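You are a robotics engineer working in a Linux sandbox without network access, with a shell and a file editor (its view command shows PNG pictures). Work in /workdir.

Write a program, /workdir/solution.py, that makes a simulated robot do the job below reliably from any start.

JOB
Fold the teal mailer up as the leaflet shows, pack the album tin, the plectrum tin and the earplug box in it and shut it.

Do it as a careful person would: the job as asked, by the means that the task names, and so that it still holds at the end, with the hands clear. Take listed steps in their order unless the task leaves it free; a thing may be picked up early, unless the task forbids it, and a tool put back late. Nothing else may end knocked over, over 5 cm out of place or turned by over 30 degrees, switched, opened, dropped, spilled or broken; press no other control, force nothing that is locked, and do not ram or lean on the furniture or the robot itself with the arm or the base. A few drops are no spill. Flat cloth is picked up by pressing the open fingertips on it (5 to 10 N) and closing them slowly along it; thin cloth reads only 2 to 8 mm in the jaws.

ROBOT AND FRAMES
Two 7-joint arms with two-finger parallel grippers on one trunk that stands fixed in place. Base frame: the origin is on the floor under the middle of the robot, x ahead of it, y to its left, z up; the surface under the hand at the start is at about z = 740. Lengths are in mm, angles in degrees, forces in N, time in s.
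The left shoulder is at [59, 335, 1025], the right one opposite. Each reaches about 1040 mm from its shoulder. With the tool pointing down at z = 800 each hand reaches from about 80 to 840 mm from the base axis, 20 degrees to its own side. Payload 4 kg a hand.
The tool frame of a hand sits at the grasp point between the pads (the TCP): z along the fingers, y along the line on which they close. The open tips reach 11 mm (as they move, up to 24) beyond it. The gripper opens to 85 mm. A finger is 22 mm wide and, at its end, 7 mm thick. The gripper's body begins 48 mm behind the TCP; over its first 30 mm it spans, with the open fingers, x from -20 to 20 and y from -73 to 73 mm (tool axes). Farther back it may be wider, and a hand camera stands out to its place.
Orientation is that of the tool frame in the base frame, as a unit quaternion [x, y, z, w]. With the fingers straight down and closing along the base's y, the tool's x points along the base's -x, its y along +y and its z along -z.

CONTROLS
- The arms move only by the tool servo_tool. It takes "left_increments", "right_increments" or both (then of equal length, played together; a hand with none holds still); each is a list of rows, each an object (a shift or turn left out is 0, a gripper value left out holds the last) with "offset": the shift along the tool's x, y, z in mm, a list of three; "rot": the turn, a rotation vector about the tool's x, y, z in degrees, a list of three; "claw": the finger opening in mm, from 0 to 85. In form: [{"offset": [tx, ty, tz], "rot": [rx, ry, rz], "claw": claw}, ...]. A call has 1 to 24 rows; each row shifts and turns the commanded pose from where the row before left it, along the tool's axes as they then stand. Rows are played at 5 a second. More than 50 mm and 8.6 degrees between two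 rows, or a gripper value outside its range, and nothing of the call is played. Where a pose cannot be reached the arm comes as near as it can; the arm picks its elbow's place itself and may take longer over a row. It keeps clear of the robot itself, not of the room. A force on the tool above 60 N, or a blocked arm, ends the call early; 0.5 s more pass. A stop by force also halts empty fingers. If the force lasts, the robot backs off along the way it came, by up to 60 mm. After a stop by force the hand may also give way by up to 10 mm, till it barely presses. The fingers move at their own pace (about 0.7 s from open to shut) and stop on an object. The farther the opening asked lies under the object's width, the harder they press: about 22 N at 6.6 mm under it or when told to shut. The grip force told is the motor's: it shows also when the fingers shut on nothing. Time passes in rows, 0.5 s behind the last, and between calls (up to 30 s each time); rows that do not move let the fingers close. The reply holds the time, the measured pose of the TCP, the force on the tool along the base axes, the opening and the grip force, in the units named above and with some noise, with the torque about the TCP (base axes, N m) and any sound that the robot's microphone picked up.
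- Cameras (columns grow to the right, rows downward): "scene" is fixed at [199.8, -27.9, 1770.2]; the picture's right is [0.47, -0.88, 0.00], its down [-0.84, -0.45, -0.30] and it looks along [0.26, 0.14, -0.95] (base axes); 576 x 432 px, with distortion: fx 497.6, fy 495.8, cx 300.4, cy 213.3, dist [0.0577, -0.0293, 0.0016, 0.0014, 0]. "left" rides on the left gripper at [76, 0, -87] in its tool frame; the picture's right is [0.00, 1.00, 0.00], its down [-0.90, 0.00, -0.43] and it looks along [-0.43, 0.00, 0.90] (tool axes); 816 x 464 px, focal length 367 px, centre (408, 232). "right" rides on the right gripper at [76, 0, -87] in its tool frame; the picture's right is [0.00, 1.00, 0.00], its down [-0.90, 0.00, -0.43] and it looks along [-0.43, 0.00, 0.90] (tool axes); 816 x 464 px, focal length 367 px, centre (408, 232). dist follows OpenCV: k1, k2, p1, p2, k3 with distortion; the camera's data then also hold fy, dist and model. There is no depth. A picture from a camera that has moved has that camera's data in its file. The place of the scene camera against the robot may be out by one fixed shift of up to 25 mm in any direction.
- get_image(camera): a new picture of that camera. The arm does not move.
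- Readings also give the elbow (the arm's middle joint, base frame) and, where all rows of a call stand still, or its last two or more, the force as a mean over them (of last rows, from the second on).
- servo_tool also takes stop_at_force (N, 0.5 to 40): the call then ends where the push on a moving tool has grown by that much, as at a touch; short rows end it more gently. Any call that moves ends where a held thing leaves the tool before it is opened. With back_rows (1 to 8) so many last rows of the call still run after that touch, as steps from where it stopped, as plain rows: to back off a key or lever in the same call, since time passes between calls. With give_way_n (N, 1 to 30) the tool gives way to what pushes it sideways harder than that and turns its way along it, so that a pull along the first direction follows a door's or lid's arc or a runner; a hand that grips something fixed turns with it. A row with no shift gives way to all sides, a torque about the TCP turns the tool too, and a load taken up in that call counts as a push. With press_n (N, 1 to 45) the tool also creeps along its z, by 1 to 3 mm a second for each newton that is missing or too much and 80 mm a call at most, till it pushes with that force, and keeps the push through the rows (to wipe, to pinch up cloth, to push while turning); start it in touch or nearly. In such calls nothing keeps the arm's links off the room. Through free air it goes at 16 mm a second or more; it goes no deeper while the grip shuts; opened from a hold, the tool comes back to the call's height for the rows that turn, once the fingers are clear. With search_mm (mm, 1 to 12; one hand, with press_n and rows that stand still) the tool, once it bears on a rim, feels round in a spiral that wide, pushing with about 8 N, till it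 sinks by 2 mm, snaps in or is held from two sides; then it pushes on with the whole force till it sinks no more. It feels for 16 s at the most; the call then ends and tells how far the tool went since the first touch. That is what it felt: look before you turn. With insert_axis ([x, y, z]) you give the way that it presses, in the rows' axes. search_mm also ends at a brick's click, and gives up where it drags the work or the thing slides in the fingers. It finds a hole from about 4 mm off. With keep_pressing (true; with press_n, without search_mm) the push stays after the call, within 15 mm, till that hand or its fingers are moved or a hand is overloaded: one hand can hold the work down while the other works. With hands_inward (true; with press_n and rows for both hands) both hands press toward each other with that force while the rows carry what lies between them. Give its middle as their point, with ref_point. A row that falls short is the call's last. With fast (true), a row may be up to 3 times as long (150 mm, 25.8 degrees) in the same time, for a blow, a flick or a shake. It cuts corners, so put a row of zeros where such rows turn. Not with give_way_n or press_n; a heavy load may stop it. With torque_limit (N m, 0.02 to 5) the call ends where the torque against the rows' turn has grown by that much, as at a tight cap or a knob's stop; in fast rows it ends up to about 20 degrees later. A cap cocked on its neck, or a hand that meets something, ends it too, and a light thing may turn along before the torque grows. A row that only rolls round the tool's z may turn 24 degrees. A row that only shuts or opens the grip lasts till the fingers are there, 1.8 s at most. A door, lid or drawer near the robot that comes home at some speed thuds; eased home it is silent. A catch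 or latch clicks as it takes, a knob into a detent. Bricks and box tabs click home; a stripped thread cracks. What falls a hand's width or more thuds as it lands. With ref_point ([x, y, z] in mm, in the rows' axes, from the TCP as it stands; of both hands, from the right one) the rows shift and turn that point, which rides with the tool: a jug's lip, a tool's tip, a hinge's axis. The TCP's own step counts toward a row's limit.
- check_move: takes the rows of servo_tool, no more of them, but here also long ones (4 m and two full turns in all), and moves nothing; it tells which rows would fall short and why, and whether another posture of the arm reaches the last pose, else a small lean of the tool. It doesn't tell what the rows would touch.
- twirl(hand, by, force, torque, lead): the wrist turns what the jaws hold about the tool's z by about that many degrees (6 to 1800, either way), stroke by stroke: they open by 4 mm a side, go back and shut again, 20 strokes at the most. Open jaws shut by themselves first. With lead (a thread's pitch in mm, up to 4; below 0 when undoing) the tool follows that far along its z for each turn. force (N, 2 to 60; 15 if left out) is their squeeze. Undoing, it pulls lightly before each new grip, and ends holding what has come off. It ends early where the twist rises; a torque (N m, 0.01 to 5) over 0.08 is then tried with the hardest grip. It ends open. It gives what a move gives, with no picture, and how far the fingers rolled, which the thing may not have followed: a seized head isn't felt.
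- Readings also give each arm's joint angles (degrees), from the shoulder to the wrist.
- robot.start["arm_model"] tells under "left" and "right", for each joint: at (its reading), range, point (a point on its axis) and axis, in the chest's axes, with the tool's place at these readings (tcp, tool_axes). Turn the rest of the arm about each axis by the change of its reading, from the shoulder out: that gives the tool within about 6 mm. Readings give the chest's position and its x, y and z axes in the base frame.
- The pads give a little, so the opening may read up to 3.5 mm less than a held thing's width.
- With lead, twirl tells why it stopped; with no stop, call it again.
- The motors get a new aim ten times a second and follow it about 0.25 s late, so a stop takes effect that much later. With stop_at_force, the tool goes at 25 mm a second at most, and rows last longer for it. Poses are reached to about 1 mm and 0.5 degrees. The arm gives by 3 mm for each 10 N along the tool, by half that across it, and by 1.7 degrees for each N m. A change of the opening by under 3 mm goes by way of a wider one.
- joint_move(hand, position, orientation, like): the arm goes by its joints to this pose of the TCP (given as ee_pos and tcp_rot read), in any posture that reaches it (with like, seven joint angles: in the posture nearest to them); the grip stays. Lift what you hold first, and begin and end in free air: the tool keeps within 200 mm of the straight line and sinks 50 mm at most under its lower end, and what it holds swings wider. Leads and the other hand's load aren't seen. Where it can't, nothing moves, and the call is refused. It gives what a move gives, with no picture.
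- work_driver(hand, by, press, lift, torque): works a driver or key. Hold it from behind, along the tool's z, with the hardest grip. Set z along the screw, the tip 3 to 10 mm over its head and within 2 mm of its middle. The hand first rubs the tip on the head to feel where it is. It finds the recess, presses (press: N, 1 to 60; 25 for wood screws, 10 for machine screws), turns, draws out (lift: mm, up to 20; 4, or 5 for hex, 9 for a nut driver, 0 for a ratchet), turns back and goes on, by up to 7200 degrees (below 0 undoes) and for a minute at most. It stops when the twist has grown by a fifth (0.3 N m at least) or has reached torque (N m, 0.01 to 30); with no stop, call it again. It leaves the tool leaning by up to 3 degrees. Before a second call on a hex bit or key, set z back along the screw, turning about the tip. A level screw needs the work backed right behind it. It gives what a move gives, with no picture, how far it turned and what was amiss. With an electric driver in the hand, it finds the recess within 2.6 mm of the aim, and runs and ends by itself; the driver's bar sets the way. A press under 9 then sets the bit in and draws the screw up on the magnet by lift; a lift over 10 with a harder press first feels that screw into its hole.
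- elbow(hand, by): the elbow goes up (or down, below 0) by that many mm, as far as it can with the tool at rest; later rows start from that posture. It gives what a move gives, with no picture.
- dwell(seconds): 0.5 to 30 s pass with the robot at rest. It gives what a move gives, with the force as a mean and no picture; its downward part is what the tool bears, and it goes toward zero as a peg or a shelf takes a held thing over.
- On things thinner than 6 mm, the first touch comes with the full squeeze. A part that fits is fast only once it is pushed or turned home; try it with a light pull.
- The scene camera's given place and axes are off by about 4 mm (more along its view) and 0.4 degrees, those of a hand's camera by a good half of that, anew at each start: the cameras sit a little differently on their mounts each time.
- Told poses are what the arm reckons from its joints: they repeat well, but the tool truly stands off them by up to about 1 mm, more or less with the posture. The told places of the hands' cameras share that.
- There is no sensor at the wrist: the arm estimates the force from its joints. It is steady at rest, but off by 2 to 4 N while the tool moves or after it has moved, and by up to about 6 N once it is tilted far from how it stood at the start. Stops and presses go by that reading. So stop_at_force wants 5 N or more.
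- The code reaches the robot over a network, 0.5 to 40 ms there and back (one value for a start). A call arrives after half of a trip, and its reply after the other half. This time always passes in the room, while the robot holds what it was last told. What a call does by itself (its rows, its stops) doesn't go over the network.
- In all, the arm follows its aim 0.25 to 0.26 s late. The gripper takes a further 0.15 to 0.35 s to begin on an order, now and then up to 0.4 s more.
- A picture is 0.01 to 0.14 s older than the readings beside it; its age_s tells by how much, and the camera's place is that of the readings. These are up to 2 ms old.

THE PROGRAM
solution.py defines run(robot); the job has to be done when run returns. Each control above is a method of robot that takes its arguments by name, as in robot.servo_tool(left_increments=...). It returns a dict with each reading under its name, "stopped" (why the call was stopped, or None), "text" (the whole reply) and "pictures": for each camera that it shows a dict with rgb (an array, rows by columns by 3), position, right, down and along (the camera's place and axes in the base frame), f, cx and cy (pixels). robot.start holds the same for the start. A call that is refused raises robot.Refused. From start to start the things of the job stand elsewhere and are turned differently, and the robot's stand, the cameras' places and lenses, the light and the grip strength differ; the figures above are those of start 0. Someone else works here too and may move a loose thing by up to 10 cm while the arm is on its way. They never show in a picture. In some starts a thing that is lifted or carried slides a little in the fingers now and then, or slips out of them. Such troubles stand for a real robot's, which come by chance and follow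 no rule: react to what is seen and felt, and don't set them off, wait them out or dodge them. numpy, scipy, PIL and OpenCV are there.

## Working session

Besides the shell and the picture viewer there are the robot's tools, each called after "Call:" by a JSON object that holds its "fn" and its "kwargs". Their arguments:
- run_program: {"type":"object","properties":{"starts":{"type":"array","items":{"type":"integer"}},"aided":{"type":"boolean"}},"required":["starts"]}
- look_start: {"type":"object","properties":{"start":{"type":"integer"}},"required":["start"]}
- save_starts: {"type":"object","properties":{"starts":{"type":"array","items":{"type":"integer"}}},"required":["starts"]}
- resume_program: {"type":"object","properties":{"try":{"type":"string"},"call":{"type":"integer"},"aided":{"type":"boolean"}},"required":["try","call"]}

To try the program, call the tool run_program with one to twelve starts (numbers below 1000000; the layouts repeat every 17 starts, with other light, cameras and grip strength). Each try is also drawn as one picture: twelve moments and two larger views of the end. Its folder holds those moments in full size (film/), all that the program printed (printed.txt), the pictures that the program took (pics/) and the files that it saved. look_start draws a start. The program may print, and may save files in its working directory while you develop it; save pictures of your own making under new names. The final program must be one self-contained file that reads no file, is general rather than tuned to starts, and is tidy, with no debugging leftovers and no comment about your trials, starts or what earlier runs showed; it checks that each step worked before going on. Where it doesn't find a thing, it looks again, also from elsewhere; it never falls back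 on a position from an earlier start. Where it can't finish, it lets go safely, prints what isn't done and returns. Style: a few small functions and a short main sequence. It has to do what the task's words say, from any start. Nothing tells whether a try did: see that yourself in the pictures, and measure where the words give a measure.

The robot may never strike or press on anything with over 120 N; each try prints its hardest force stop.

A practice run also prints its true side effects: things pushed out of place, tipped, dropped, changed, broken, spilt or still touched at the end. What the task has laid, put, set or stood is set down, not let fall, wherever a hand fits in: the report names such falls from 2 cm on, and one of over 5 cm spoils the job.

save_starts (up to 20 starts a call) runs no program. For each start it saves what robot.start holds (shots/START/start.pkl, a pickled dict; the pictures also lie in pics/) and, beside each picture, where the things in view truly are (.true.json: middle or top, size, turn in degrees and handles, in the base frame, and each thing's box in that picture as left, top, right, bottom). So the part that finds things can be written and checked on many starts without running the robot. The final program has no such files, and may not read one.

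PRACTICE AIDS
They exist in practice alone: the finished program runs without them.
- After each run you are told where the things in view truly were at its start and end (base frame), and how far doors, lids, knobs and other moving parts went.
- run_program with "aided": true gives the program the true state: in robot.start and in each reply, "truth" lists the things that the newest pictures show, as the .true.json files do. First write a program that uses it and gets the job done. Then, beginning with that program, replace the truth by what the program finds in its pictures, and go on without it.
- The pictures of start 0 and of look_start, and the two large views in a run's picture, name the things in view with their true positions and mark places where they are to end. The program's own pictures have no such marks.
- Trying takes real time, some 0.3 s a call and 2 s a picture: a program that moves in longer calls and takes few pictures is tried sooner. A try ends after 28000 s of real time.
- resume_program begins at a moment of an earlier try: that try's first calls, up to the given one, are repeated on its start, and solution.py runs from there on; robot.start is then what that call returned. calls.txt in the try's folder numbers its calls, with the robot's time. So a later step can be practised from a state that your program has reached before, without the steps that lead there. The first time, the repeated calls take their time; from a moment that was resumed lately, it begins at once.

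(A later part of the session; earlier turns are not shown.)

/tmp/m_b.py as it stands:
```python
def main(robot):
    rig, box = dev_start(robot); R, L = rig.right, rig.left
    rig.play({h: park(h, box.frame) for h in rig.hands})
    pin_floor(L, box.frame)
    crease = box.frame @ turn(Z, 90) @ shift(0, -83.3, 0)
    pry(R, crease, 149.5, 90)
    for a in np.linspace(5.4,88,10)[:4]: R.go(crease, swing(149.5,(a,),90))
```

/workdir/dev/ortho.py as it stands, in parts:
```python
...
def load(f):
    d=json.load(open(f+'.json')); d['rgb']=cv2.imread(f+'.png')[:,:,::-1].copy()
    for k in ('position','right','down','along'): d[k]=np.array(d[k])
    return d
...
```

```bash
cd /workdir && ls dev runs && cat dev/sim.py && cat dev/last.sh dev/mk.sh && cat /tmp/t1.py /tmp/t2.py
```

```text
dev:
aid.py
base0.py
build.py
kin.py
last.sh
lib1.py
m1.py
m2.py
m3.py
mk.sh
mock.py
mont.py
ortho.py
sim.py

runs:
002_start3
003_start13
004_start13
005_start13
006_start13
007_start13
008_start13
009_start13
010_start13
011_start13
012_start1
012_start18
013_start1
014_start1
015_start1
016_start1
017_start1
018_start1
019_start1
020_start1
021_start1
022_start1
023_start1
024_start1
025_start1
026_start1
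027_start1
028_start1
029_start1
import sys; sys.path.insert(0,'/workdir/dev')
from mock import *
from build import source
def simulate(main,*a,**k):
    m=Mock(*a,**k); g={'MOCK':1}; exec(compile(source(main),'all','exec'),g); g['run'](m); return m
#!/bin/bash
# last.sh [n pictures] [cols] [scale]
cd /workdir; D=$(ls -d runs/* | tail -1); date +%T; cut -c1-230 $D/log.txt
[ -n "$1" ] && python3 dev/mont.py /tmp/a.png ${2:-3} ${3:-.7} $(ls $D/pics/*.png | tail -$1)
true
#!/bin/bash
cd /workdir; python3 $1 | cut -c1-250 | sed -E 's/ e \[[^]]*\] w [-0-9.]+//g' | grep -E "=|\{|click|Trace|Err|File|Fail|^ |^#"
import sys; sys.path.insert(0,'/workdir/dev')
from sim import *
m=simulate('dev/m1.py',429,-82,-85)
import sys; sys.path.insert(0,'/workdir/dev')
from sim import *
m=simulate('/tmp/m_b.py',460,-50,-90,{'front':82,'back':85,'lid':-30,'right front ear':79,'right back ear':78})
m=simulate('/tmp/m.py',460,-50,-90,{'front':86,'back':85,'lid':-30})
t=[f[1] for f in m.film if f[0]==3][-1]
m.sheet([t-3.2,t-2.6,t-2.0,t-1.4],views=((0,89),(90,0)),scale=1.8,centre=(90,-40,50))
```

```bash
cd /workdir && cat runs/029_*/log.txt | cut -c1-220; ls runs/029_*
```

```text
1 4s slide L [-144.0 69.8 -0.1] e [-0.2 0.4 0.4] w 0.0 F [-0.7 2.7 2.0] R [144.1 -70.1 -0.2] e [0.0 -0.5 0.3] w 0.0 F [-0.6 0.9 4.2] BOX [429.5 -81.6 -85.1 0.0]
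2 6s slide L [-140.9 61.8 -0.0] e [0.0 0.8 0.5] w 0.0 F [1.2 2.1 3.0] R [141.4 -90.9 0.1] e [0.3 -1.1 0.6] w 0.0 F [1.1 -2.5 2.2] BOX [394.4 -49.4 -87.6 0.0]
3 7s slide L [-140.4 63.2 100.6] e [0.1 0.1 0.6] w 0.0 F [-1.0 0.8 -0.4] R [141.0 -89.9 100.1] e [-0.0 -1.0 0.1] w 0.0 F [-1.5 -0.2 2.1] BOX [392.9 -49.2 -87.4 0.0]
4 9s main L [-204.8 5.5 208.1] e [-0.0 0.1 -0.2] w 0.0 F [1.8 1.0 -1.7]
5 14s main R [29.9 134.4 229.6] e [-0.2 -0.5 -0.4] w 53.9 F [0.9 0.3 2.6]
8 16s raise_back R [-0.5 314.2 99.2] e [-0.4 -0.8 -0.8] w 53.9 F [0.2 -0.7 0.9]
9 19s pin_floor L [-29.8 -19.0 5.5] e [0.1 0.9 12.3] w 0.0 F [-5.4 -3.0 30.8]
10 21s pry R [1.6 308.7 1.7] e [2.7 5.4 2.0] w 53.5 F [1.1 11.3 3.8]
11 22s pry R [-1.2 308.3 11.0] e [3.3 7.2 3.6] w 53.5 F [-0.5 13.1 2.7] BOX [392.0 -50.1 -88.0 0.0] flap=3 lid=4
12 26s lift_panel R [-1.5 66.0 222.3] e [-0.0 0.0 -0.2] w 53.9 F [0.5 0.2 2.9] flap=5 back=65 lid=34
13 28s raise_back R [-2.3 256.1 197.5] e [0.7 -0.3 -0.8] w 53.9 F [-0.4 -1.6 3.5] flap=1 back=25 lid=14
14 30s raise_back R [216.6 152.4 188.3] e [0.2 -0.6 -0.4] w 70.0 F [0.0 0.2 5.5]
16 34s raise_back R [82.9 165.0 55.9] e [-0.2 0.0 -1.1] w 3.1 F [-2.6 2.2 4.8] Rwing=14 lid=2
17 38s raise_back R [83.3 142.8 87.6] e [0.6 0.5 -1.3] w 3.1 F [-0.7 0.3 7.6] Rwing=0 back=43
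18 40s lift_off L [-29.9 -15.4 63.5] e [0.1 0.4 0.5] w 0.0 F [0.9 1.4 0.3] BOX [388.2 -49.8 -88.6 1.0] lid=6 back=39
19 42s raise_back R [82.5 147.6 89.0] e [0.1 -0.3 0.1] w 2.8 F [-1.4 -1.9 3.7] BOX [474.8 0.3 -90.7 1.0] Rwing=-2 back=37
20 47s pin_side L [-178.7 3.4 11.6] e [0.2 1.0 14.3] w 60.9 F [-2.0 0.1 33.9]
22 50s raise_back R [83.7 -4.0 100.2] e [0.8 1.5 10.2] w 3.1 F [0.3 3.9 24.1] BOX [472.6 -0.7 -91.7 0.0] Rbe=-4 Lbe=-4 lid=-46
23 56s raise_back Rbe=-18 Lbe=-18 lid=-51
24 59s raise_back R [83.0 85.7 119.3] e [1.2 -0.6 1.0] w 2.8 F [-0.4 0.5 8.6] Rbe=-5 lid=-26 Lbe=-5 back=86
25 62s raise_back R [168.4 103.4 145.4] e [-1.0 0.3 -0.4] w 50.4 F [0.7 -2.0 6.9]
26 64s lift_off L [-186.6 2.2 71.7] e [0.1 0.5 0.6] w 85.0 F [2.7 1.0 -2.3]
27 68s main L [-245.9 -20.9 219.9] e [0.4 0.6 -0.4] w 85.0 F [0.8 0.2 -0.4] R [241.0 -13.7 211.9] e [0.5 0.5 0.7] w 50.4 F [-1.2 -1.4 2.8]
30 70s raise_front R [-0.1 -145.8 100.0] e [-0.2 -0.7 0.2] w 53.2 F [0.3 0.5 1.6] back=78
31 73s pin_floor L [-29.0 5.1 5.4] e [0.9 0.2 12.3] w 0.0 F [-4.5 -3.1 28.8]
32 76s pry R [-2.0 -138.7 0.5] e [-0.4 -5.9 0.9] w 53.2 F [1.1 -10.3 3.8]
33 77s pry R [-0.5 -138.2 6.7] e [1.8 -4.4 -0.7] w 53.5 F [-0.4 -6.5 2.5] BOX [475.9 -1.6 -90.8 0.0] front=8 back=76
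34 79s lift_panel R [-3.5 -95.8 50.1] e [0.2 -2.9 1.2] w 53.5 F [-0.4 -4.9 4.7] BOX [477.7 -1.9 -90.1 0.0] front=66
35 81s raise_front R [-5.0 -146.6 14.2] e [0.5 -0.1 0.8] w 53.2 F [-0.9 -2.1 2.2] front=30
36 82s lift_off L [-29.6 3.3 63.0] e [0.7 0.6 0.1] w 0.0 F [0.8 1.5 -2.5] BOX [476.0 -1.1 -90.0 0.0]
37 87s pin_side L [-179.6 3.2 11.7] e [-0.2 1.2 14.4] w 60.9 F [-1.2 -1.6 32.6]
38 89s raise_front R [-5.0 -25.5 33.3] e [-3.6 -2.5 11.9] w 56.0 F [0.5 -11.4 22.7] BOX [482.7 -1.0 -88.4 0.0] front=142 Lfe=-6 Rfe=-6
39 96s raise_front front=148 Lfe=-27 Rfe=-27
40 98s raise_front R [-9.7 -144.1 97.9] e [-1.2 -0.3 -0.5] w 70.3 F [-0.2 -0.7 0.7] Lfe=-9 front=86 Rfe=-9
41 101s lift_off L [-186.6 1.3 71.6] e [-0.1 0.6 0.5] w 85.0 F [1.7 0.7 -2.2]
42 104s main L [-246.6 -15.3 219.8] e [0.2 0.8 -0.5] w 85.0 F [1.0 0.8 -1.8] R [240.1 -43.5 215.2] e [-1.0 0.5 -0.3] w 70.3 F [-1.4 0.3 5.4]
45 106s pin_floor L [-29.8 1.3 5.8] e [0.7 1.4 12.6] w 0.0 F [-5.5 -2.9 26.8]
46 112s fold_ear R [49.8 -28.1 15.6] e [-0.8 0.3 0.1] w 0.0 F [0.1 -1.8 7.2] Rfe=149 front=82
47 116s fold_ear BOX [483.2 -1.8 -88.5 0.0] front=80
48 118s fold_ear R [61.4 -66.1 46.0] e [-1.4 -3.5 0.9] w 0.0 F [-0.1 -6.2 10.7] BOX [486.1 -2.0 -86.6 0.0] Rfe=86 front=93 back=74
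50 122s fold_ear R [159.4 -95.1 45.3] e [-1.4 -1.0 0.2] w 0.0 F [-1.9 -1.5 6.9] front=87
51 126s fold_ear R [50.4 22.7 15.6] e [-0.6 -0.1 0.2] w 0.0 F [0.7 -1.8 5.4] Rbe=142 Rfe=88 back=80
52 131s fold_ear back=78
53 133s fold_ear R [63.6 65.5 47.2] e [1.8 6.0 2.3] w 0.0 F [1.1 5.9 9.2] BOX [482.2 -3.8 -89.7 0.0] Rbe=81 back=93 Rfe=86
55 137s fold_ear R [158.9 89.3 45.5] e [-1.0 -0.8 0.5] w 0.0 F [-2.2 -0.6 7.7] back=78
56 139s main R [236.8 -14.0 208.3] e [-0.3 -0.7 0.0] w 0.0 F [-1.8 1.6 4.0]
58 143s pry R [247.8 -0.9 0.6] e [6.0 0.1 0.8] w 54.2 F [10.8 0.7 4.9]
59 144s pry R [246.6 1.4 7.3] e [6.8 0.9 -0.2] w 53.9 F [12.0 -1.5 2.2] Rinner=5 Rtop=4
60 147s lift_panel R [99.9 0.6 132.0] e [0.1 0.4 -0.4] w 54.2 F [1.5 -0.8 2.5] Rinner=8 front=85 Rtop=16 Rwall=78 Rbe=86
61 149s raise_side R [36.7 0.2 66.8] e [-0.9 0.2 0.8] w 54.2 F [-0.4 -0.5 4.4] Rinner=48 Rtop=61 Rwall=89 Rfe=89 Rbe=91
63 154s raise_side R [232.9 0.2 173.9] e [-1.1 0.1 0.4] w 62.3 F [1.6 -0.7 3.0] Rfe=86 Rbe=82 Rinner=24
65 157s roll_side R [202.2 -10.2 56.3] e [-1.2 -0.0 0.4] w 50.4 F [-1.1 -0.9 6.8] Rtop=32 Rwall=48
66 160s roll_side R [72.6 -9.8 65.9] e [-0.8 0.0 -0.0] w 50.8 F [-0.2 -1.4 4.4] Rtop=37 Rwall=89 Rfe=89 Rinner=28 Rbe=89 back=75
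67 164s roll_side R [80.2 -10.1 30.3] e [-0.0 0.0 -2.6] w 9.1 F [0.5 -2.1 -4.9] Rinner=123 Rtop=57
68 165s roll_side R [80.3 -8.6 24.9] e [0.2 1.4 15.0] w 9.1 F [8.6 -7.2 27.9]
69 167s main R [77.8 -8.5 27.4] e [-2.2 1.5 16.7] w 30.4 F [-2.6 -0.1 5.2] Rinner=119 Rtop=44
70 169s lift_off R [78.6 -10.1 133.4] e [-1.4 0.1 0.1] w 84.7 F [-1.8 1.8 0.3] Rinner=69 Rtop=33 Rfe=86 Rbe=81 Rwall=51
71 170s lift_off L [-31.6 1.3 102.0] e [0.0 0.7 -0.9] w 0.0 F [1.2 0.5 -1.5] BOX [481.7 -2.6 -89.7 0.0]
72 172s main L [-238.2 -19.6 208.4] e [0.7 0.8 0.1] w 0.0 F [0.8 1.3 0.0] R [245.6 -18.8 220.5] e [-0.8 0.4 0.3] w 84.7 F [-2.0 0.8 3.8]
75 176s pin_side R [69.8 0.0 85.8] e [-4.8 0.1 16.9] w 61.9 F [-4.2 -2.3 46.4] Rinner=82 Rbe=89
76 180s fold_ear L [-51.7 -27.4 16.0] e [-0.3 0.5 0.5] w 0.0 F [-0.6 2.7 -0.2] Lfe=146 Rbe=93 front=82
77 185s fold_ear Rbe=95
78 188s fold_ear L [-64.6 -65.8 45.4] e [0.1 -0.8 0.4] w 0.0 F [1.5 -3.9 -0.6] BOX [487.0 -4.5 -92.6 0.0] Lfe=84 Rbe=99 Rfe=88 front=92 back=78
79 190s fold_ear Rtop=35 Rbe=101
80 192s fold_ear L [-161.9 -96.4 45.1] e [0.6 0.7 0.1] w 0.0 F [3.7 1.7 -0.7] Rbe=104 Rfe=86 front=87
81 196s fold_ear L [-53.2 22.2 15.7] e [0.8 0.5 0.2] w 0.0 F [0.0 0.0 -2.4] Lbe=138 Lfe=86 Rbe=108 back=80
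83 203s fold_ear L [-69.3 65.9 45.7] e [-2.2 6.8 0.7] w 0.0 F [0.9 9.7 -1.0] BOX [481.2 -4.7 -89.2 0.0] Rinner=84 Lbe=79 Rbe=88 back=93 Lfe=84
84 205s fold_ear Rfe=88
85 206s fold_ear L [-164.6 89.3 45.7] e [1.1 1.0 0.7] w 0.0 F [2.8 1.6 -0.3]
86 209s main L [-241.5 -15.5 208.6] e [0.4 1.0 0.3] w 0.0 F [1.2 0.2 -1.6] Rfe=90
88 212s pry L [-241.4 0.0 1.3] e [-0.0 1.4 1.0] w 56.7 F [-1.5 1.6 3.2]
89 214s pry L [-246.2 -0.4 8.8] e [-6.5 2.3 1.0] w 55.3 F [-10.6 2.6 4.3] BOX [482.1 -4.9 -89.9 0.0] Rfe=92
90 217s lift_panel L [-99.7 -0.3 131.6] e [0.1 1.2 -0.8] w 53.9 F [0.8 1.5 -0.6]
91 220s raise_side L [-37.0 0.2 66.8] e [0.5 1.4 0.8] w 53.9 F [0.9 1.4 -1.1]
93 225s raise_side L [-233.1 -2.3 174.7] e [0.7 0.7 1.3] w 61.9 F [0.8 -0.6 -0.5]
95 228s roll_side L [-203.0 -8.4 56.2] e [0.4 1.3 0.2] w 50.8 F [1.9 -0.0 -0.3] Linner=2 Ltop=3
96 230s roll_side L [-73.0 -9.3 66.6] e [0.3 0.9 0.6] w 50.8 F [1.7 2.3 -1.3] Lfe=85 Rfe=94
97 234s roll_side L [-79.4 -8.0 33.5] e [0.6 2.0 0.6] w 6.6 F [0.7 1.4 -0.2] Lfe=88
98 236s roll_side L [-78.5 -8.2 14.1] e [1.5 1.7 4.2] w 6.3 F [-0.6 -0.1 8.4]
99 237s main L [-78.5 -7.9 15.0] e [1.5 2.0 4.3] w 29.7 F [0.0 1.3 -1.6] Lfe=84
100 240s lift_off L [-79.4 -9.4 133.0] e [0.7 0.6 -0.4] w 85.0 F [1.2 0.5 -0.4]
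101 243s lift_off R [78.5 -0.4 182.6] e [-1.3 -0.5 0.1] w 85.0 F [-4.4 -0.8 7.2] BOX [481.9 -4.0 -90.0 0.0] Rinner=69 back=78 Rbe=82
102 245s main L [-243.6 -19.5 220.5] e [0.9 0.8 0.2] w 85.0 F [-0.1 0.1 0.3] R [245.8 -18.2 219.6] e [-0.7 0.9 -0.7] w 85.0 F [-1.9 -2.0 3.1] Rfe=86
calls.txt
film
film.png
hist.pkl
log.txt
pics
printed.txt
solution.py
```

```bash
cd /workdir && cat dev/mock.py && cat dev/ortho.py && cat dev/kin.py
```

```text
"""Rough offline stand-in, built from my own measurements, for clearance checks."""
import sys; sys.path.insert(0,'/workdir/dev')
import numpy as np, mujoco, cv2, copy
from scipy.spatial.transform import Rotation as Rot
from scipy.spatial import ConvexHull
from kin import ARM
exec(open('/workdir/src/a_core.py').read())
def v(*a): return ' '.join('%.6f'%(x/1000) for x in np.hstack(a))
def bar(n,p,q,hx,hy,extra=''):
    p,q=np.array(p,float),np.array(q,float); d=q-p; a=np.arctan2(-d[0],d[1])
    return f'<geom name="{n}" class="h" pos="{v(0,(p+q)/2)}" size="{v(hx,hy,np.linalg.norm(d)/2+3)}" euler="{a} 0 0"/>'
def hand_xml(h):
    s=f'<body name="{h}" gravcomp="1"><freejoint name="{h}"/><inertial pos="0 0 0" mass="2" diaginertia=".02 .02 .02"/>'
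    B=lambda n,p,z,e='': f'<geom name="{h[0]}.{n}" class="h" pos="{v(p)}" size="{v(z)}" {e}/>'
    s+=B('palm',(0,0,-74),(15,26,26))+B('palm2',(0,0,-85),(18,42,14))+B('cyl',(0,0,-135),(38.5,35),'type="cylinder"')+B('wrist',(0,0,-260),(44,90),'type="cylinder"')
    s+=B('backbox',(-44,0,-101),(12,16,21))+B('camera',(82,0,-100),(14,14,14),'euler="0 -.445 0"')+B('bracket',(55,0,-115),(20,5,4),'euler="0 -.445 0"')+B('white',(58,0,-151),(24,46,14))
    eq=''
    for k,e in (('a',''),('b','euler="0 0 3.14159265"')):
        n=h[0]+'.'; J=lambda j: f'<joint name="{h}{k}{j}" axis="1 0 0" armature=".003" damping=".05"/><inertial pos="0 0 0" mass=".02" diaginertia="1e-5 1e-5 1e-5"/>'
        s+=f'<body {e}><body pos="{v(0,13.2,-77.5)}" gravcomp="1">{J(1)}{bar(n+"link"+k,(0,0),(37,44),19.5,5.5)}<body pos="{v(0,37,44)}" gravcomp="1">{J(2)}'
        s+=B('pad'+k,(0,-4.45,25.45),(11,3.25,18.75),'rgba=".6 .6 .6 1"')+B('finger'+k,(0,2,19),(8,3.3,19))+bar(n+'foll'+k,(0,3),(18,-6.5),13.5,6.5)+'</body></body>'
        s+=f'<body pos="{v(0,30.6,-83.5)}" gravcomp="1">{J(3)}{bar(n+"drv"+k,(0,0),(31.5,-4),9,7)}{bar(n+"knuckle"+k,(31.5,-4),(37,44),14,6)}</body></body>'
        eq+=f'<joint joint1="{h}{k}2" joint2="{h}{k}1" polycoef="0 -1 0 0 0"/><joint joint1="{h}{k}3" joint2="{h}{k}1"/>'
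    eq+=f'<joint joint1="{h}a1" joint2="{h}b1"/>'
    return s+'</body>',eq
LEN={'front':160,'back':160,'lid':144,'flap':134,'ear':65,'wing':95,'wall':108,'top':102,'inner':102}
ITEMS={'album tin':(82,50),'plectrum tin':(60,36),'earplug box':(66,42)}
def build(limit):
    meshes=''
    def body(n):
        nonlocal meshes
        par,pt,ax,out=PANELS[n]; o=np.array(pt,float); po=np.array(PANELS[par][1]) if par else o
        P=np.array(out)-o
        if n.endswith('top'): P=P*[.8,1]+[np.sign(pt[0])*.7,0]
        meshes+=f'<mesh name="{n}" vertex="{v(*[(x,y,z) for x,y in P for z in (-1.3,1.3)])}"/>'
        s=f'<body name="{n}" pos="{v(o-po,0)}">'+(f'<joint name="{n}" axis="{v(ax*1000)}" range="-1.6 {np.radians(limit)}" armature="2e-5" damping=".002" frictionloss=".003"/>' if par else '<freejoint name="floor"/>')
        s+=f'<geom name="{n}" '+('type="box" size=".0833 .054 .0013"' if n=='floor' else f'type="mesh" mesh="{n}"')+f' density="190" rgba=".2 .6 .6 1"/>'
        if n.endswith('inner'): s+=''.join(f'<geom name="tab{n[0]}{y}" type="box" pos="{v(np.sign(pt[0])*69.3,y,0)}" size="{v(3,9,1.3)}" mass="0" rgba="1 1 1 1"/>' for y in (-28,28))
        return s+''.join(body(c) for c in PANELS if PANELS[c][0]==n)+'</body>'
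    b=body('floor'); hl,el=hand_xml('left'); hr,er=hand_xml('right')
    it=''.join(f'<body name="{n}"><freejoint name="{n}"/><geom name="{n}" type="box" size="{v(a/2,c/2,8)}" mass=".04" rgba=".8 .3 .2 1"/></body>' for n,(a,c) in ITEMS.items())
    return mujoco.MjModel.from_xml_string(f'''<mujoco><compiler angle="radian"/><option timestep=".001" integrator="implicitfast" cone="elliptic" impratio="20"/>
<default><geom friction=".42" solref=".003 1" solimp=".97 .995 .0005"/><equality solref=".003 1" solimp=".99 .999 .001"/><default class="h"><geom type="box" friction=".7" rgba=".3 .3 .3 1" mass="0"/></default></default><asset>{meshes}</asset>
<worldbody><geom name="table" type="plane" pos="0 0 .74" size="2 2 1"/>{b}{hl}{hr}{it}</worldbody><equality>{el}{er}</equality></mujoco>''')
class Refused(Exception): pass
class Mock:
    Refused=Refused
    def __init__(s,x,y,yaw,folds={},items=((450,380,0),(600,380,0),(650,-330,0)),limit=170):
        s.m=m=build(limit); s.d=d=mujoco.MjData(m)
            n=m.geom(g).name
            m.geom_contype[g],m.geom_conaffinity[g]=(2,1) if n[:2]=='l.' else (4,1) if n[:2]=='r.' else (0,6) if n[:4] in ('tabl','tabr') and n!='table' else (1,1)
        def put(n,T): d.joint(n).qpos[:]=np.r_[T[:3,3]/1000,Rot.from_matrix(T[:3,:3]).as_quat(scalar_first=True)]
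        s.put=put; put('floor',on_table(x,y,yaw)@shift(0,0,1.3))
        for n,p in zip(ITEMS,items): put(n,on_table(*p[:3])@shift(0,0,8+(p[3] if len(p)>3 else 0)))
        s.names=[n for n in PANELS if n!='floor']; s.qa=np.array([m.joint(n).qposadr[0] for n in s.names]); s.ji=np.array([m.joint(n).id for n in s.names])
        s.k=np.array([LEN[n.split()[-1]] for n in s.names])*.001
        s.rest=np.array([folds.get(n,0.) for n in s.names],float); d.qpos[s.qa]=np.radians(s.rest); s.peak=abs(s.rest)*2
        s.locked={'left':False,'right':False}
        for h in s.locked:
            if folds.get(h+' inner',0)==90:
                s.locked[h]=True
                for k in ('wall','top','inner'): s.rest[s.names.index(h+' '+k)]=51
        s.aim={};s.claw={};s.w={};s.q={}
        for h,g in (('left',1),('right',-1)):
            s.aim[h]=shift(480,g*250,1030)@attitude(180); put(h,s.aim[h]); s.claw[h]=s.w[h]=85.; s.q[h]=np.array([-10,25,-38,82,15,78,150.])
        mujoco.mj_forward(m,d); s.film=[]; s.notes={}; s.n=0; s.sound=''; s.run({h:(s.aim[h],85) for h in s.aim},.3); s.start=s.reply(); s.verbose=True
    def T(s,n):
        T=shift(s.d.body(n).xpos*1000); T[:3,:3]=s.d.body(n).xmat.reshape(3,3); return T
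    def width(s,h):
        a=s.d.joint(h+'a1').qpos[0]; return 2*(13.2+37*np.cos(a)-44*np.sin(a)-7.7)
    def run(s,goals,dur):
        m,d=s.m,s.d; n=max(1,int(round(dur/.01))); a0=dict(s.aim)
        rv={h:Rot.from_matrix(a0[h][:3,:3].T@g[0][:3,:3]).as_rotvec(degrees=True) for h,g in goals.items()}
        for h,g in goals.items(): s.claw[h]=g[1]
        for i in range(n):
            for h in s.aim:
                if h in goals: s.aim[h]=shift((goals[h][0][:3,3]-a0[h][:3,3])*(i+1)/n)@a0[h]@turn(rv[h],(i+1)/n)
                j=m.joint(h); qa,da=j.qposadr[0],j.dofadr[0]
                R=np.zeros(9); mujoco.mju_quat2Mat(R,d.qpos[qa+3:qa+7]); R=R.reshape(3,3)
                K=np.array([1400,1400,2700]); d.qfrc_applied[da:da+3]=K*(s.aim[h][:3,3]/1000-d.qpos[qa:qa+3])
                d.qfrc_applied[da+3:da+6]=35*cv2.Rodrigues(R.T@s.aim[h][:3,:3])[0].ravel(); m.dof_damping[da:da+6]=np.r_[K,35,35,35]*.08
                s.w[h]+=np.clip((s.claw[h] if s.claw[h]>0 else -7)-s.w[h],-1.3,1.3); ja=m.joint(h+'a1').dofadr[0]
                d.qfrc_applied[ja]=np.clip((s.width(h)-max(s.w[h],-.3 if s.width(h)<.5 else -7))*3.3,-22,22)*.11; m.dof_damping[ja]=1.
            th=np.degrees(d.qpos[s.qa]); s.peak=np.maximum(s.peak,abs(th))
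            up=.65*(th-11.6); s.rest=np.where((up>s.rest)&(th>s.rest+11.6),np.maximum(s.rest+(up-s.rest)*.01/3,up-.2*abs(up)),s.rest)
            dn=np.where(th<-11.6,.65*(th+11.6),(th+11.6)*1.3); s.rest=np.where((dn<s.rest)&(th<s.rest-11.6),s.rest+(dn-s.rest)*.01/.5,s.rest)
            m.qpos_spring[s.qa]=np.radians(s.rest); m.jnt_stiffness[s.ji]=s.k*4.5*11.6/(7.5+.35*np.maximum(s.peak,11.6))*(1+s.peak/500)
            for h,g in (('left',-1),('right',1)):
                b=m.body(h+' inner').id; F=s.T('floor'); p=apply(np.linalg.inv(F)@s.T(h+' inner'),(g*69,0,0))
                if not s.locked[h] and abs(g*p[0]-76.4)<1.2 and p[2]<6: s.locked[h]=True; s.sound+='click '
                if s.locked[h]:
                    for k in ('wall','top','inner'):
                        i_=s.names.index(h+' '+k); m.qpos_spring[s.qa[i_]]=np.pi/2; m.jnt_stiffness[s.ji[i_]]=6
            mujoco.mj_step(m,d,10)
            if i%4==0:
                f=np.zeros(6)
                for c in range(d.ncon):
                    a,b=m.geom(d.contact.geom[c,0]).name,m.geom(d.contact.geom[c,1]).name
                    if '.' in b: a,b=b,a
                    if '.' in a:
                        mujoco.mj_contactForce(m,d,c,f); k=a+'>'+b; s.notes[k]=max(s.notes.get(k,0),f[0])
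        for h in goals:
            s.q[h],e,er=ARM[h].ik(s.aim[h][:3,3],s.aim[h][:3,:3],s.q[h],it=12,null=3)
            if e>1.5 or er>1: s.notes['!IK '+h]=max(e,er,s.notes.get('!IK '+h,0))
            lim=np.minimum(s.q[h]-ARM[h].rng[:,0],ARM[h].rng[:,1]-s.q[h])
            if lim.min()<8: s.notes['!lim %s j%d'%(h,lim.argmin()+1)]=s.q[h][lim.argmin()]
        L=[g for g in range(m.ngeom) if m.geom_contype[g]==2]; R=[g for g in range(m.ngeom) if m.geom_contype[g]==4]
        dd,a,b=min((mujoco.mj_geomDistance(m,d,a,b,.04,None),a,b) for a in L for b in R)
        if dd<.03: k='!near '+m.geom(a).name+' '+m.geom(b).name; s.notes[k]=min(s.notes.get(k,99),dd*1000)
        s.film.append((s.n,d.time,d.qpos.copy()))
    def folds(s): return dict(zip(s.names,np.degrees(s.d.qpos[s.qa])))
    def reply(s):
        r={'stopped':None,'text':s.sound,'clock':s.d.time,'mock':(s.T('floor')@shift(0,0,-1.3),s.folds(),{n:s.T(n) for n in ITEMS}),'notes':s.notes}; s.sound=''; s.notes={}
        for h in s.aim:
            T=s.T(h); r[h+'_ee_pos']=T[:3,3].tolist(); r[h+'_tcp_rot']=Rot.from_matrix(T[:3,:3]).as_quat().tolist(); r[h+'_gripper_width']=s.width(h)
            r[h+'_wrist_force']=((T[:3,3]-s.aim[h][:3,3])*[1.4,1.4,2.7]).tolist(); r[h+'_joint angles']=s.q[h].tolist(); r[h+'_elbow']=ARM[h].fk(s.q[h])[2][3].tolist()
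        return r
    def servo_tool(s,left_increments=None,right_increments=None,**kw):
        s.n+=1; rows={h:r for h,r in (('left',left_increments),('right',right_increments)) if r}
        for i in range(len(list(rows.values())[0])):
            s.run({h:(s.aim[h]@shift(r[i]['offset'])@turn(r[i]['rot'],1),r[i]['claw']) for h,r in rows.items()},.2)
        s.run({},.5); return s.reply()
    def dwell(s,seconds): s.n+=1; s.run({},seconds); return s.reply()
    def get_image(s,camera): s.n+=1; return s.reply()
    def joint_move(s,hand,position,orientation,like=None):
        s.n+=1; T=shift(position); T[:3,:3]=Rot.from_quat(orientation).as_matrix(); s.aim[hand]=T; s.put(hand,T)
        s.q[hand]=ARM[hand].ik(T[:3,3],T[:3,:3],like or s.q[hand])[0]; s.run({},.2); return s.reply()
    def draw(s,qpos,views,size=420,scale=1.1,centre=(0,0,90)):
        m=s.m; d=mujoco.MjData(m); d.qpos[:]=qpos; mujoco.mj_kinematics(m,d); out=[]
        F=shift(d.body('floor').xpos*1000); F[:3,:3]=d.body('floor').xmat.reshape(3,3); F=on_table(*F[:2,3],heading(F))
        for az,el in views:
            V=np.linalg.inv(F@shift(centre)@turn(Z,az)@turn(X,-90-el)); im=np.full((size,size,3),235,np.uint8); zb=np.full((size,size),1e9); U,W=np.meshgrid(np.arange(size),np.arange(size))
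            for g in range(1,m.ngeom):
                z=m.geom_size[g]
                if m.geom_type[g]==7: i=m.geom_dataid[g]; P=m.mesh_vert[m.mesh_vertadr[i]:m.mesh_vertadr[i]+m.mesh_vertnum[i]]
                elif m.geom_type[g]==5: P=np.array([(z[0]*np.cos(a),z[0]*np.sin(a),k*z[1]) for a in np.arange(12)*np.pi/6 for k in (-1,1)])
                else: P=np.array([(a,b,c) for a in (-1,1) for b in (-1,1) for c in (-1,1)])*z
                P=apply(V,(P@d.geom_xmat[g].reshape(3,3).T+d.geom_xpos[g])*1000)*scale+size/2; H=ConvexHull(P)
                for e in np.unique(H.equations.round(3),axis=0):
                    if e[2]>-.02: continue
                    pts=cv2.convexHull(P[abs(P@e[:3]+e[3])<.6][:,:2].round().astype(np.int32)); mk=np.zeros((size,size),np.uint8)
                    if pts is None: continue
                    cv2.fillConvexPoly(mk,pts,1); cv2.polylines(mk,[pts],True,2); dep=-(e[0]*U+e[1]*W+e[3])/e[2]; ok=(mk>0)&(dep<zb)
                    col=m.geom_rgba[g,2::-1]*255*(.6+.6*abs(e[:3]@[.3,.5,.8])); zb[ok]=dep[ok]; im[ok]=np.clip(col,0,255); im[ok&(mk==2)]=col*.4
            if el==0: cv2.line(im,(0,int(size/2+centre[2]*scale)),(size,int(size/2+centre[2]*scale)),(0,0,0))
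            out.append(im)
        return out
    def sheet(s,times,views=((0,0),(90,0)),path='/tmp/a.png',**kw):
        cols=[]
        for t in times:
            n,tt,q=min(s.film,key=lambda f:abs(f[1]-t)); im=np.vstack(s.draw(q,views,**kw)); cv2.putText(im,'%d %.1fs'%(n,tt),(4,16),0,.55,(0,0,200),1); cols.append(im)
        cv2.imwrite(path,np.hstack(cols))
import cv2,numpy as np,json,sys
def load(f):
    d=json.load(open(f+'.json')); d['rgb']=cv2.imread(f+'.png')[:,:,::-1].copy()
    for k in ('position','right','down','along'): d[k]=np.array(d[k])
    return d
def proj(c,P):
    d=P-c['position']; z=d@c['along']; x=d@c['right']/z; y=d@c['down']/z
    if 'dist' in c:
        k1,k2,p1,p2,k3=c['dist']; r=x*x+y*y; g=1+k1*r+k2*r*r+k3*r**3
        x,y=x*g+2*p1*x*y+p2*(r+2*x*x), y*g+p1*(r+2*y*y)+2*p2*x*y
    return np.stack([c['f']*x+c['cx'],c.get('fy',c['f'])*y+c['cy']],-1)
def ortho(c,o,yaw,xr,yr,s,z=743):
    X,Y=np.meshgrid(np.arange(xr[0],xr[1],1/s),np.arange(yr[1],yr[0],-1/s))
    a=np.radians(yaw); P=np.stack([o[0]+X*np.cos(a)-Y*np.sin(a),o[1]+X*np.sin(a)+Y*np.cos(a),X*0+z],-1)
    uv=proj(c,P).astype(np.float32)-.5
    return cv2.remap(c['rgb'],uv[...,0],uv[...,1],cv2.INTER_CUBIC)
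def grid(im,xr,yr,s,st=20):
    im=im[:,:,::-1].copy(); ov=im.copy()
    for x in range(-(-xr[0]//st)*st,xr[1],st):
        u=int((x-xr[0])*s); cv2.line(ov,(u,0),(u,im.shape[0]),(0,0,255),1); 
    for y in range(-(-yr[0]//st)*st,yr[1],st):
        v=int((yr[1]-y)*s); cv2.line(ov,(0,v),(im.shape[1],v),(0,0,255),1)
    im=cv2.addWeighted(im,.8,ov,.2,0)
    for x in range(-(-xr[0]//st)*st,xr[1],st): cv2.putText(im,str(x),(int((x-xr[0])*s)+2,12),0,.4,(0,0,255))
    for y in range(-(-yr[0]//st)*st,yr[1],st): cv2.putText(im,str(y),(2,int((yr[1]-y)*s)-2),0,.4,(0,0,255))
    return im
import numpy as np, pickle
from scipy.spatial.transform import Rotation as Rot
A=np.array
AM=pickle.load(open('/workdir/shots/13/start.pkl','rb'))['arm_model']
CH=A([0,0,1024.8])
def rod(a,t):
    K=A([[0,-a[2],a[1]],[a[2],0,-a[0]],[-a[1],a[0],0]]); return np.eye(3)+np.sin(t)*K+(1-np.cos(t))*K@K
class Arm:
    def __init__(s,h):
        m=AM[h]; s.at=A(m['at']); s.rng=A(m['range']); s.pt=A(m['point'])+CH; s.ax=A(m['axis']); s.ax/=np.linalg.norm(s.ax,axis=1)[:,None]
        s.tcp=A(m['tcp'])+CH; s.M=Rot.from_matrix(A(m['tool_axes']).T).as_matrix()
    def fk(s,q):
        R=np.eye(3); t=np.zeros(3); P=[];W=[]
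        for i in range(7):
            p=R@s.pt[i]+t; w=R@s.ax[i]; P.append(p); W.append(w)
            Q=rod(w,np.radians(q[i]-s.at[i])); R=Q@R; t=Q@(t-p)+p
        return R@s.tcp+t,R@s.M,A(P),A(W)
    def ik(s,p,M,q,it=40,null=0.0):
        q=A(q,float)
        for _ in range(it):
            p0,M0,P,W=s.fk(q); e=np.r_[(p-p0)/300,Rot.from_matrix(M@M0.T).as_rotvec()]
            if np.linalg.norm(e)<1e-4 and not null: break
            J=np.vstack([np.cross(W,p0-P).T/300,W.T]); e=e*min(1,.3/max(1e-9,np.linalg.norm(e)))
            for k in range(3):
                Ji=J.T@np.linalg.inv(J@J.T+1e-3*np.eye(6)); d=np.degrees(Ji@e)
                if null:
                    u=(q-s.rng.mean(1))/(s.rng[:,1]-s.rng[:,0])*2; d=d-(np.eye(7)-Ji@J)@(u**5)*null*(_<it-6)
                bad=((q+d<s.rng[:,0])&(q<=s.rng[:,0]+1e-6))|((q+d>s.rng[:,1])&(q>=s.rng[:,1]-1e-6))
                if not bad.any(): break
                J[:,bad]=0
            q=np.clip(q+d,s.rng[:,0],s.rng[:,1])
        p0,M0,P,W=s.fk(q)
        return q,np.linalg.norm(p-p0),np.degrees(np.linalg.norm(Rot.from_matrix(M@M0.T).as_rotvec()))
ARM={h:Arm(h) for h in ('left','right')}
```

View /workdir/runs/029_start1/film.png

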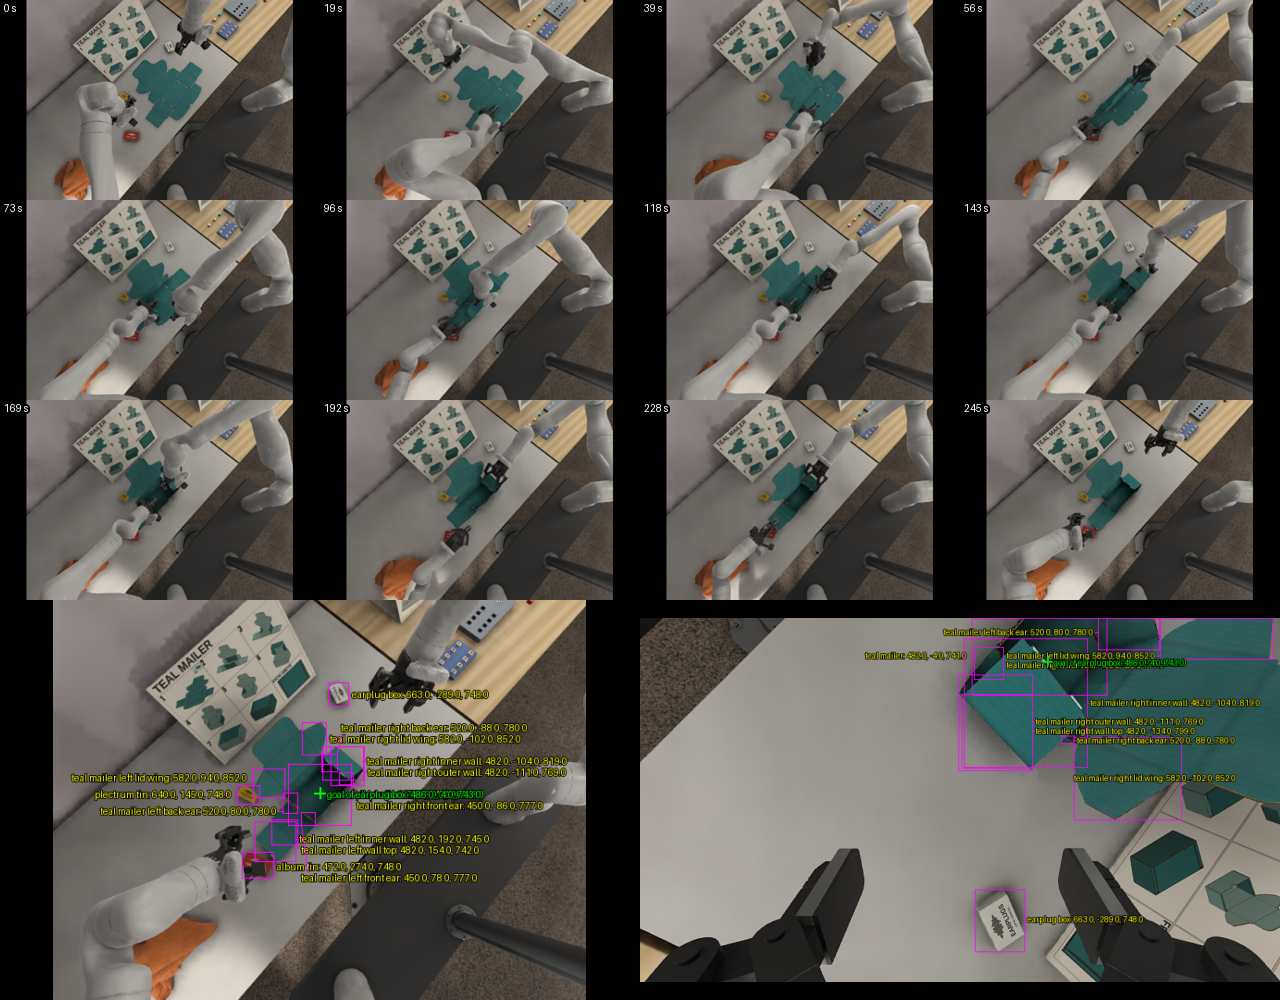

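```bash
cd /workdir && ls shots/1 shots/1/pics && python3 -c "
import json
for t in json.load(open('shots/1/pics/000_scene.true.json')): print(t)
" | cut -c1-420
```

```text
shots/1:
pics
start.pkl

shots/1/pics:
000_left.json
000_left.png
000_left.true.json
000_right.json
000_right.png
000_right.true.json
000_scene.json
000_scene.png
000_scene.true.json
time_s
things
```

```bash
cd /workdir && python3 -c "
import json
for t in json.load(open('shots/1/pics/000_scene.true.json'))['things']: print(t)
" | cut -c1-520 | grep -v "mailer [lr]"
```

```text
{'name': 'teal mailer', 'centre': [429.0, -82.0, 741.0], 'size': [166.0, 108.0, 3.0], 'yaw': -85.0, 'tilt': 0, 'foot_top_z': [740.0, 743.0], 'box': [287, 169, 354, 236]}
{'name': 'album tin', 'centre': [444.0, 276.0, 748.0], 'size': [82.0, 50.0, 16.0], 'yaw': -146.0, 'tilt': 0, 'foot_top_z': [740.0, 756.0], 'box': [210, 282, 244, 305]}
{'name': 'teal mailer inside', 'top': [433.0, -81.0, 743.0], 'size': [122.0, 81.0], 'yaw': -85.0}
{'name': 'plectrum tin', 'centre': [640.0, 145.0, 748.0], 'size': [60.0, 36.0, 16.0], 'yaw': -165.0, 'tilt': 0, 'foot_top_z': [740.0, 756.0], 'box': [200, 200, 219, 217]}
{'name': 'earplug box', 'centre': [663.0, -289.0, 748.0], 'size': [66.0, 42.0, 16.0], 'yaw': 156.0, 'tilt': 0, 'foot_top_z': [740.0, 756.0], 'box': [298, 89, 319, 114]}
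{'name': 'teal mailer back wall', 'centre': [519.0, -74.0, 741.0], 'moves': 'turns', 'axis': [0.09, -1.0, 0.0], 'pivot': [483.0, -77.0, 741.0], 'now': -0.0, 'shut_open': [90.0, 0.0], 'box': [269, 155, 323, 212]}
```

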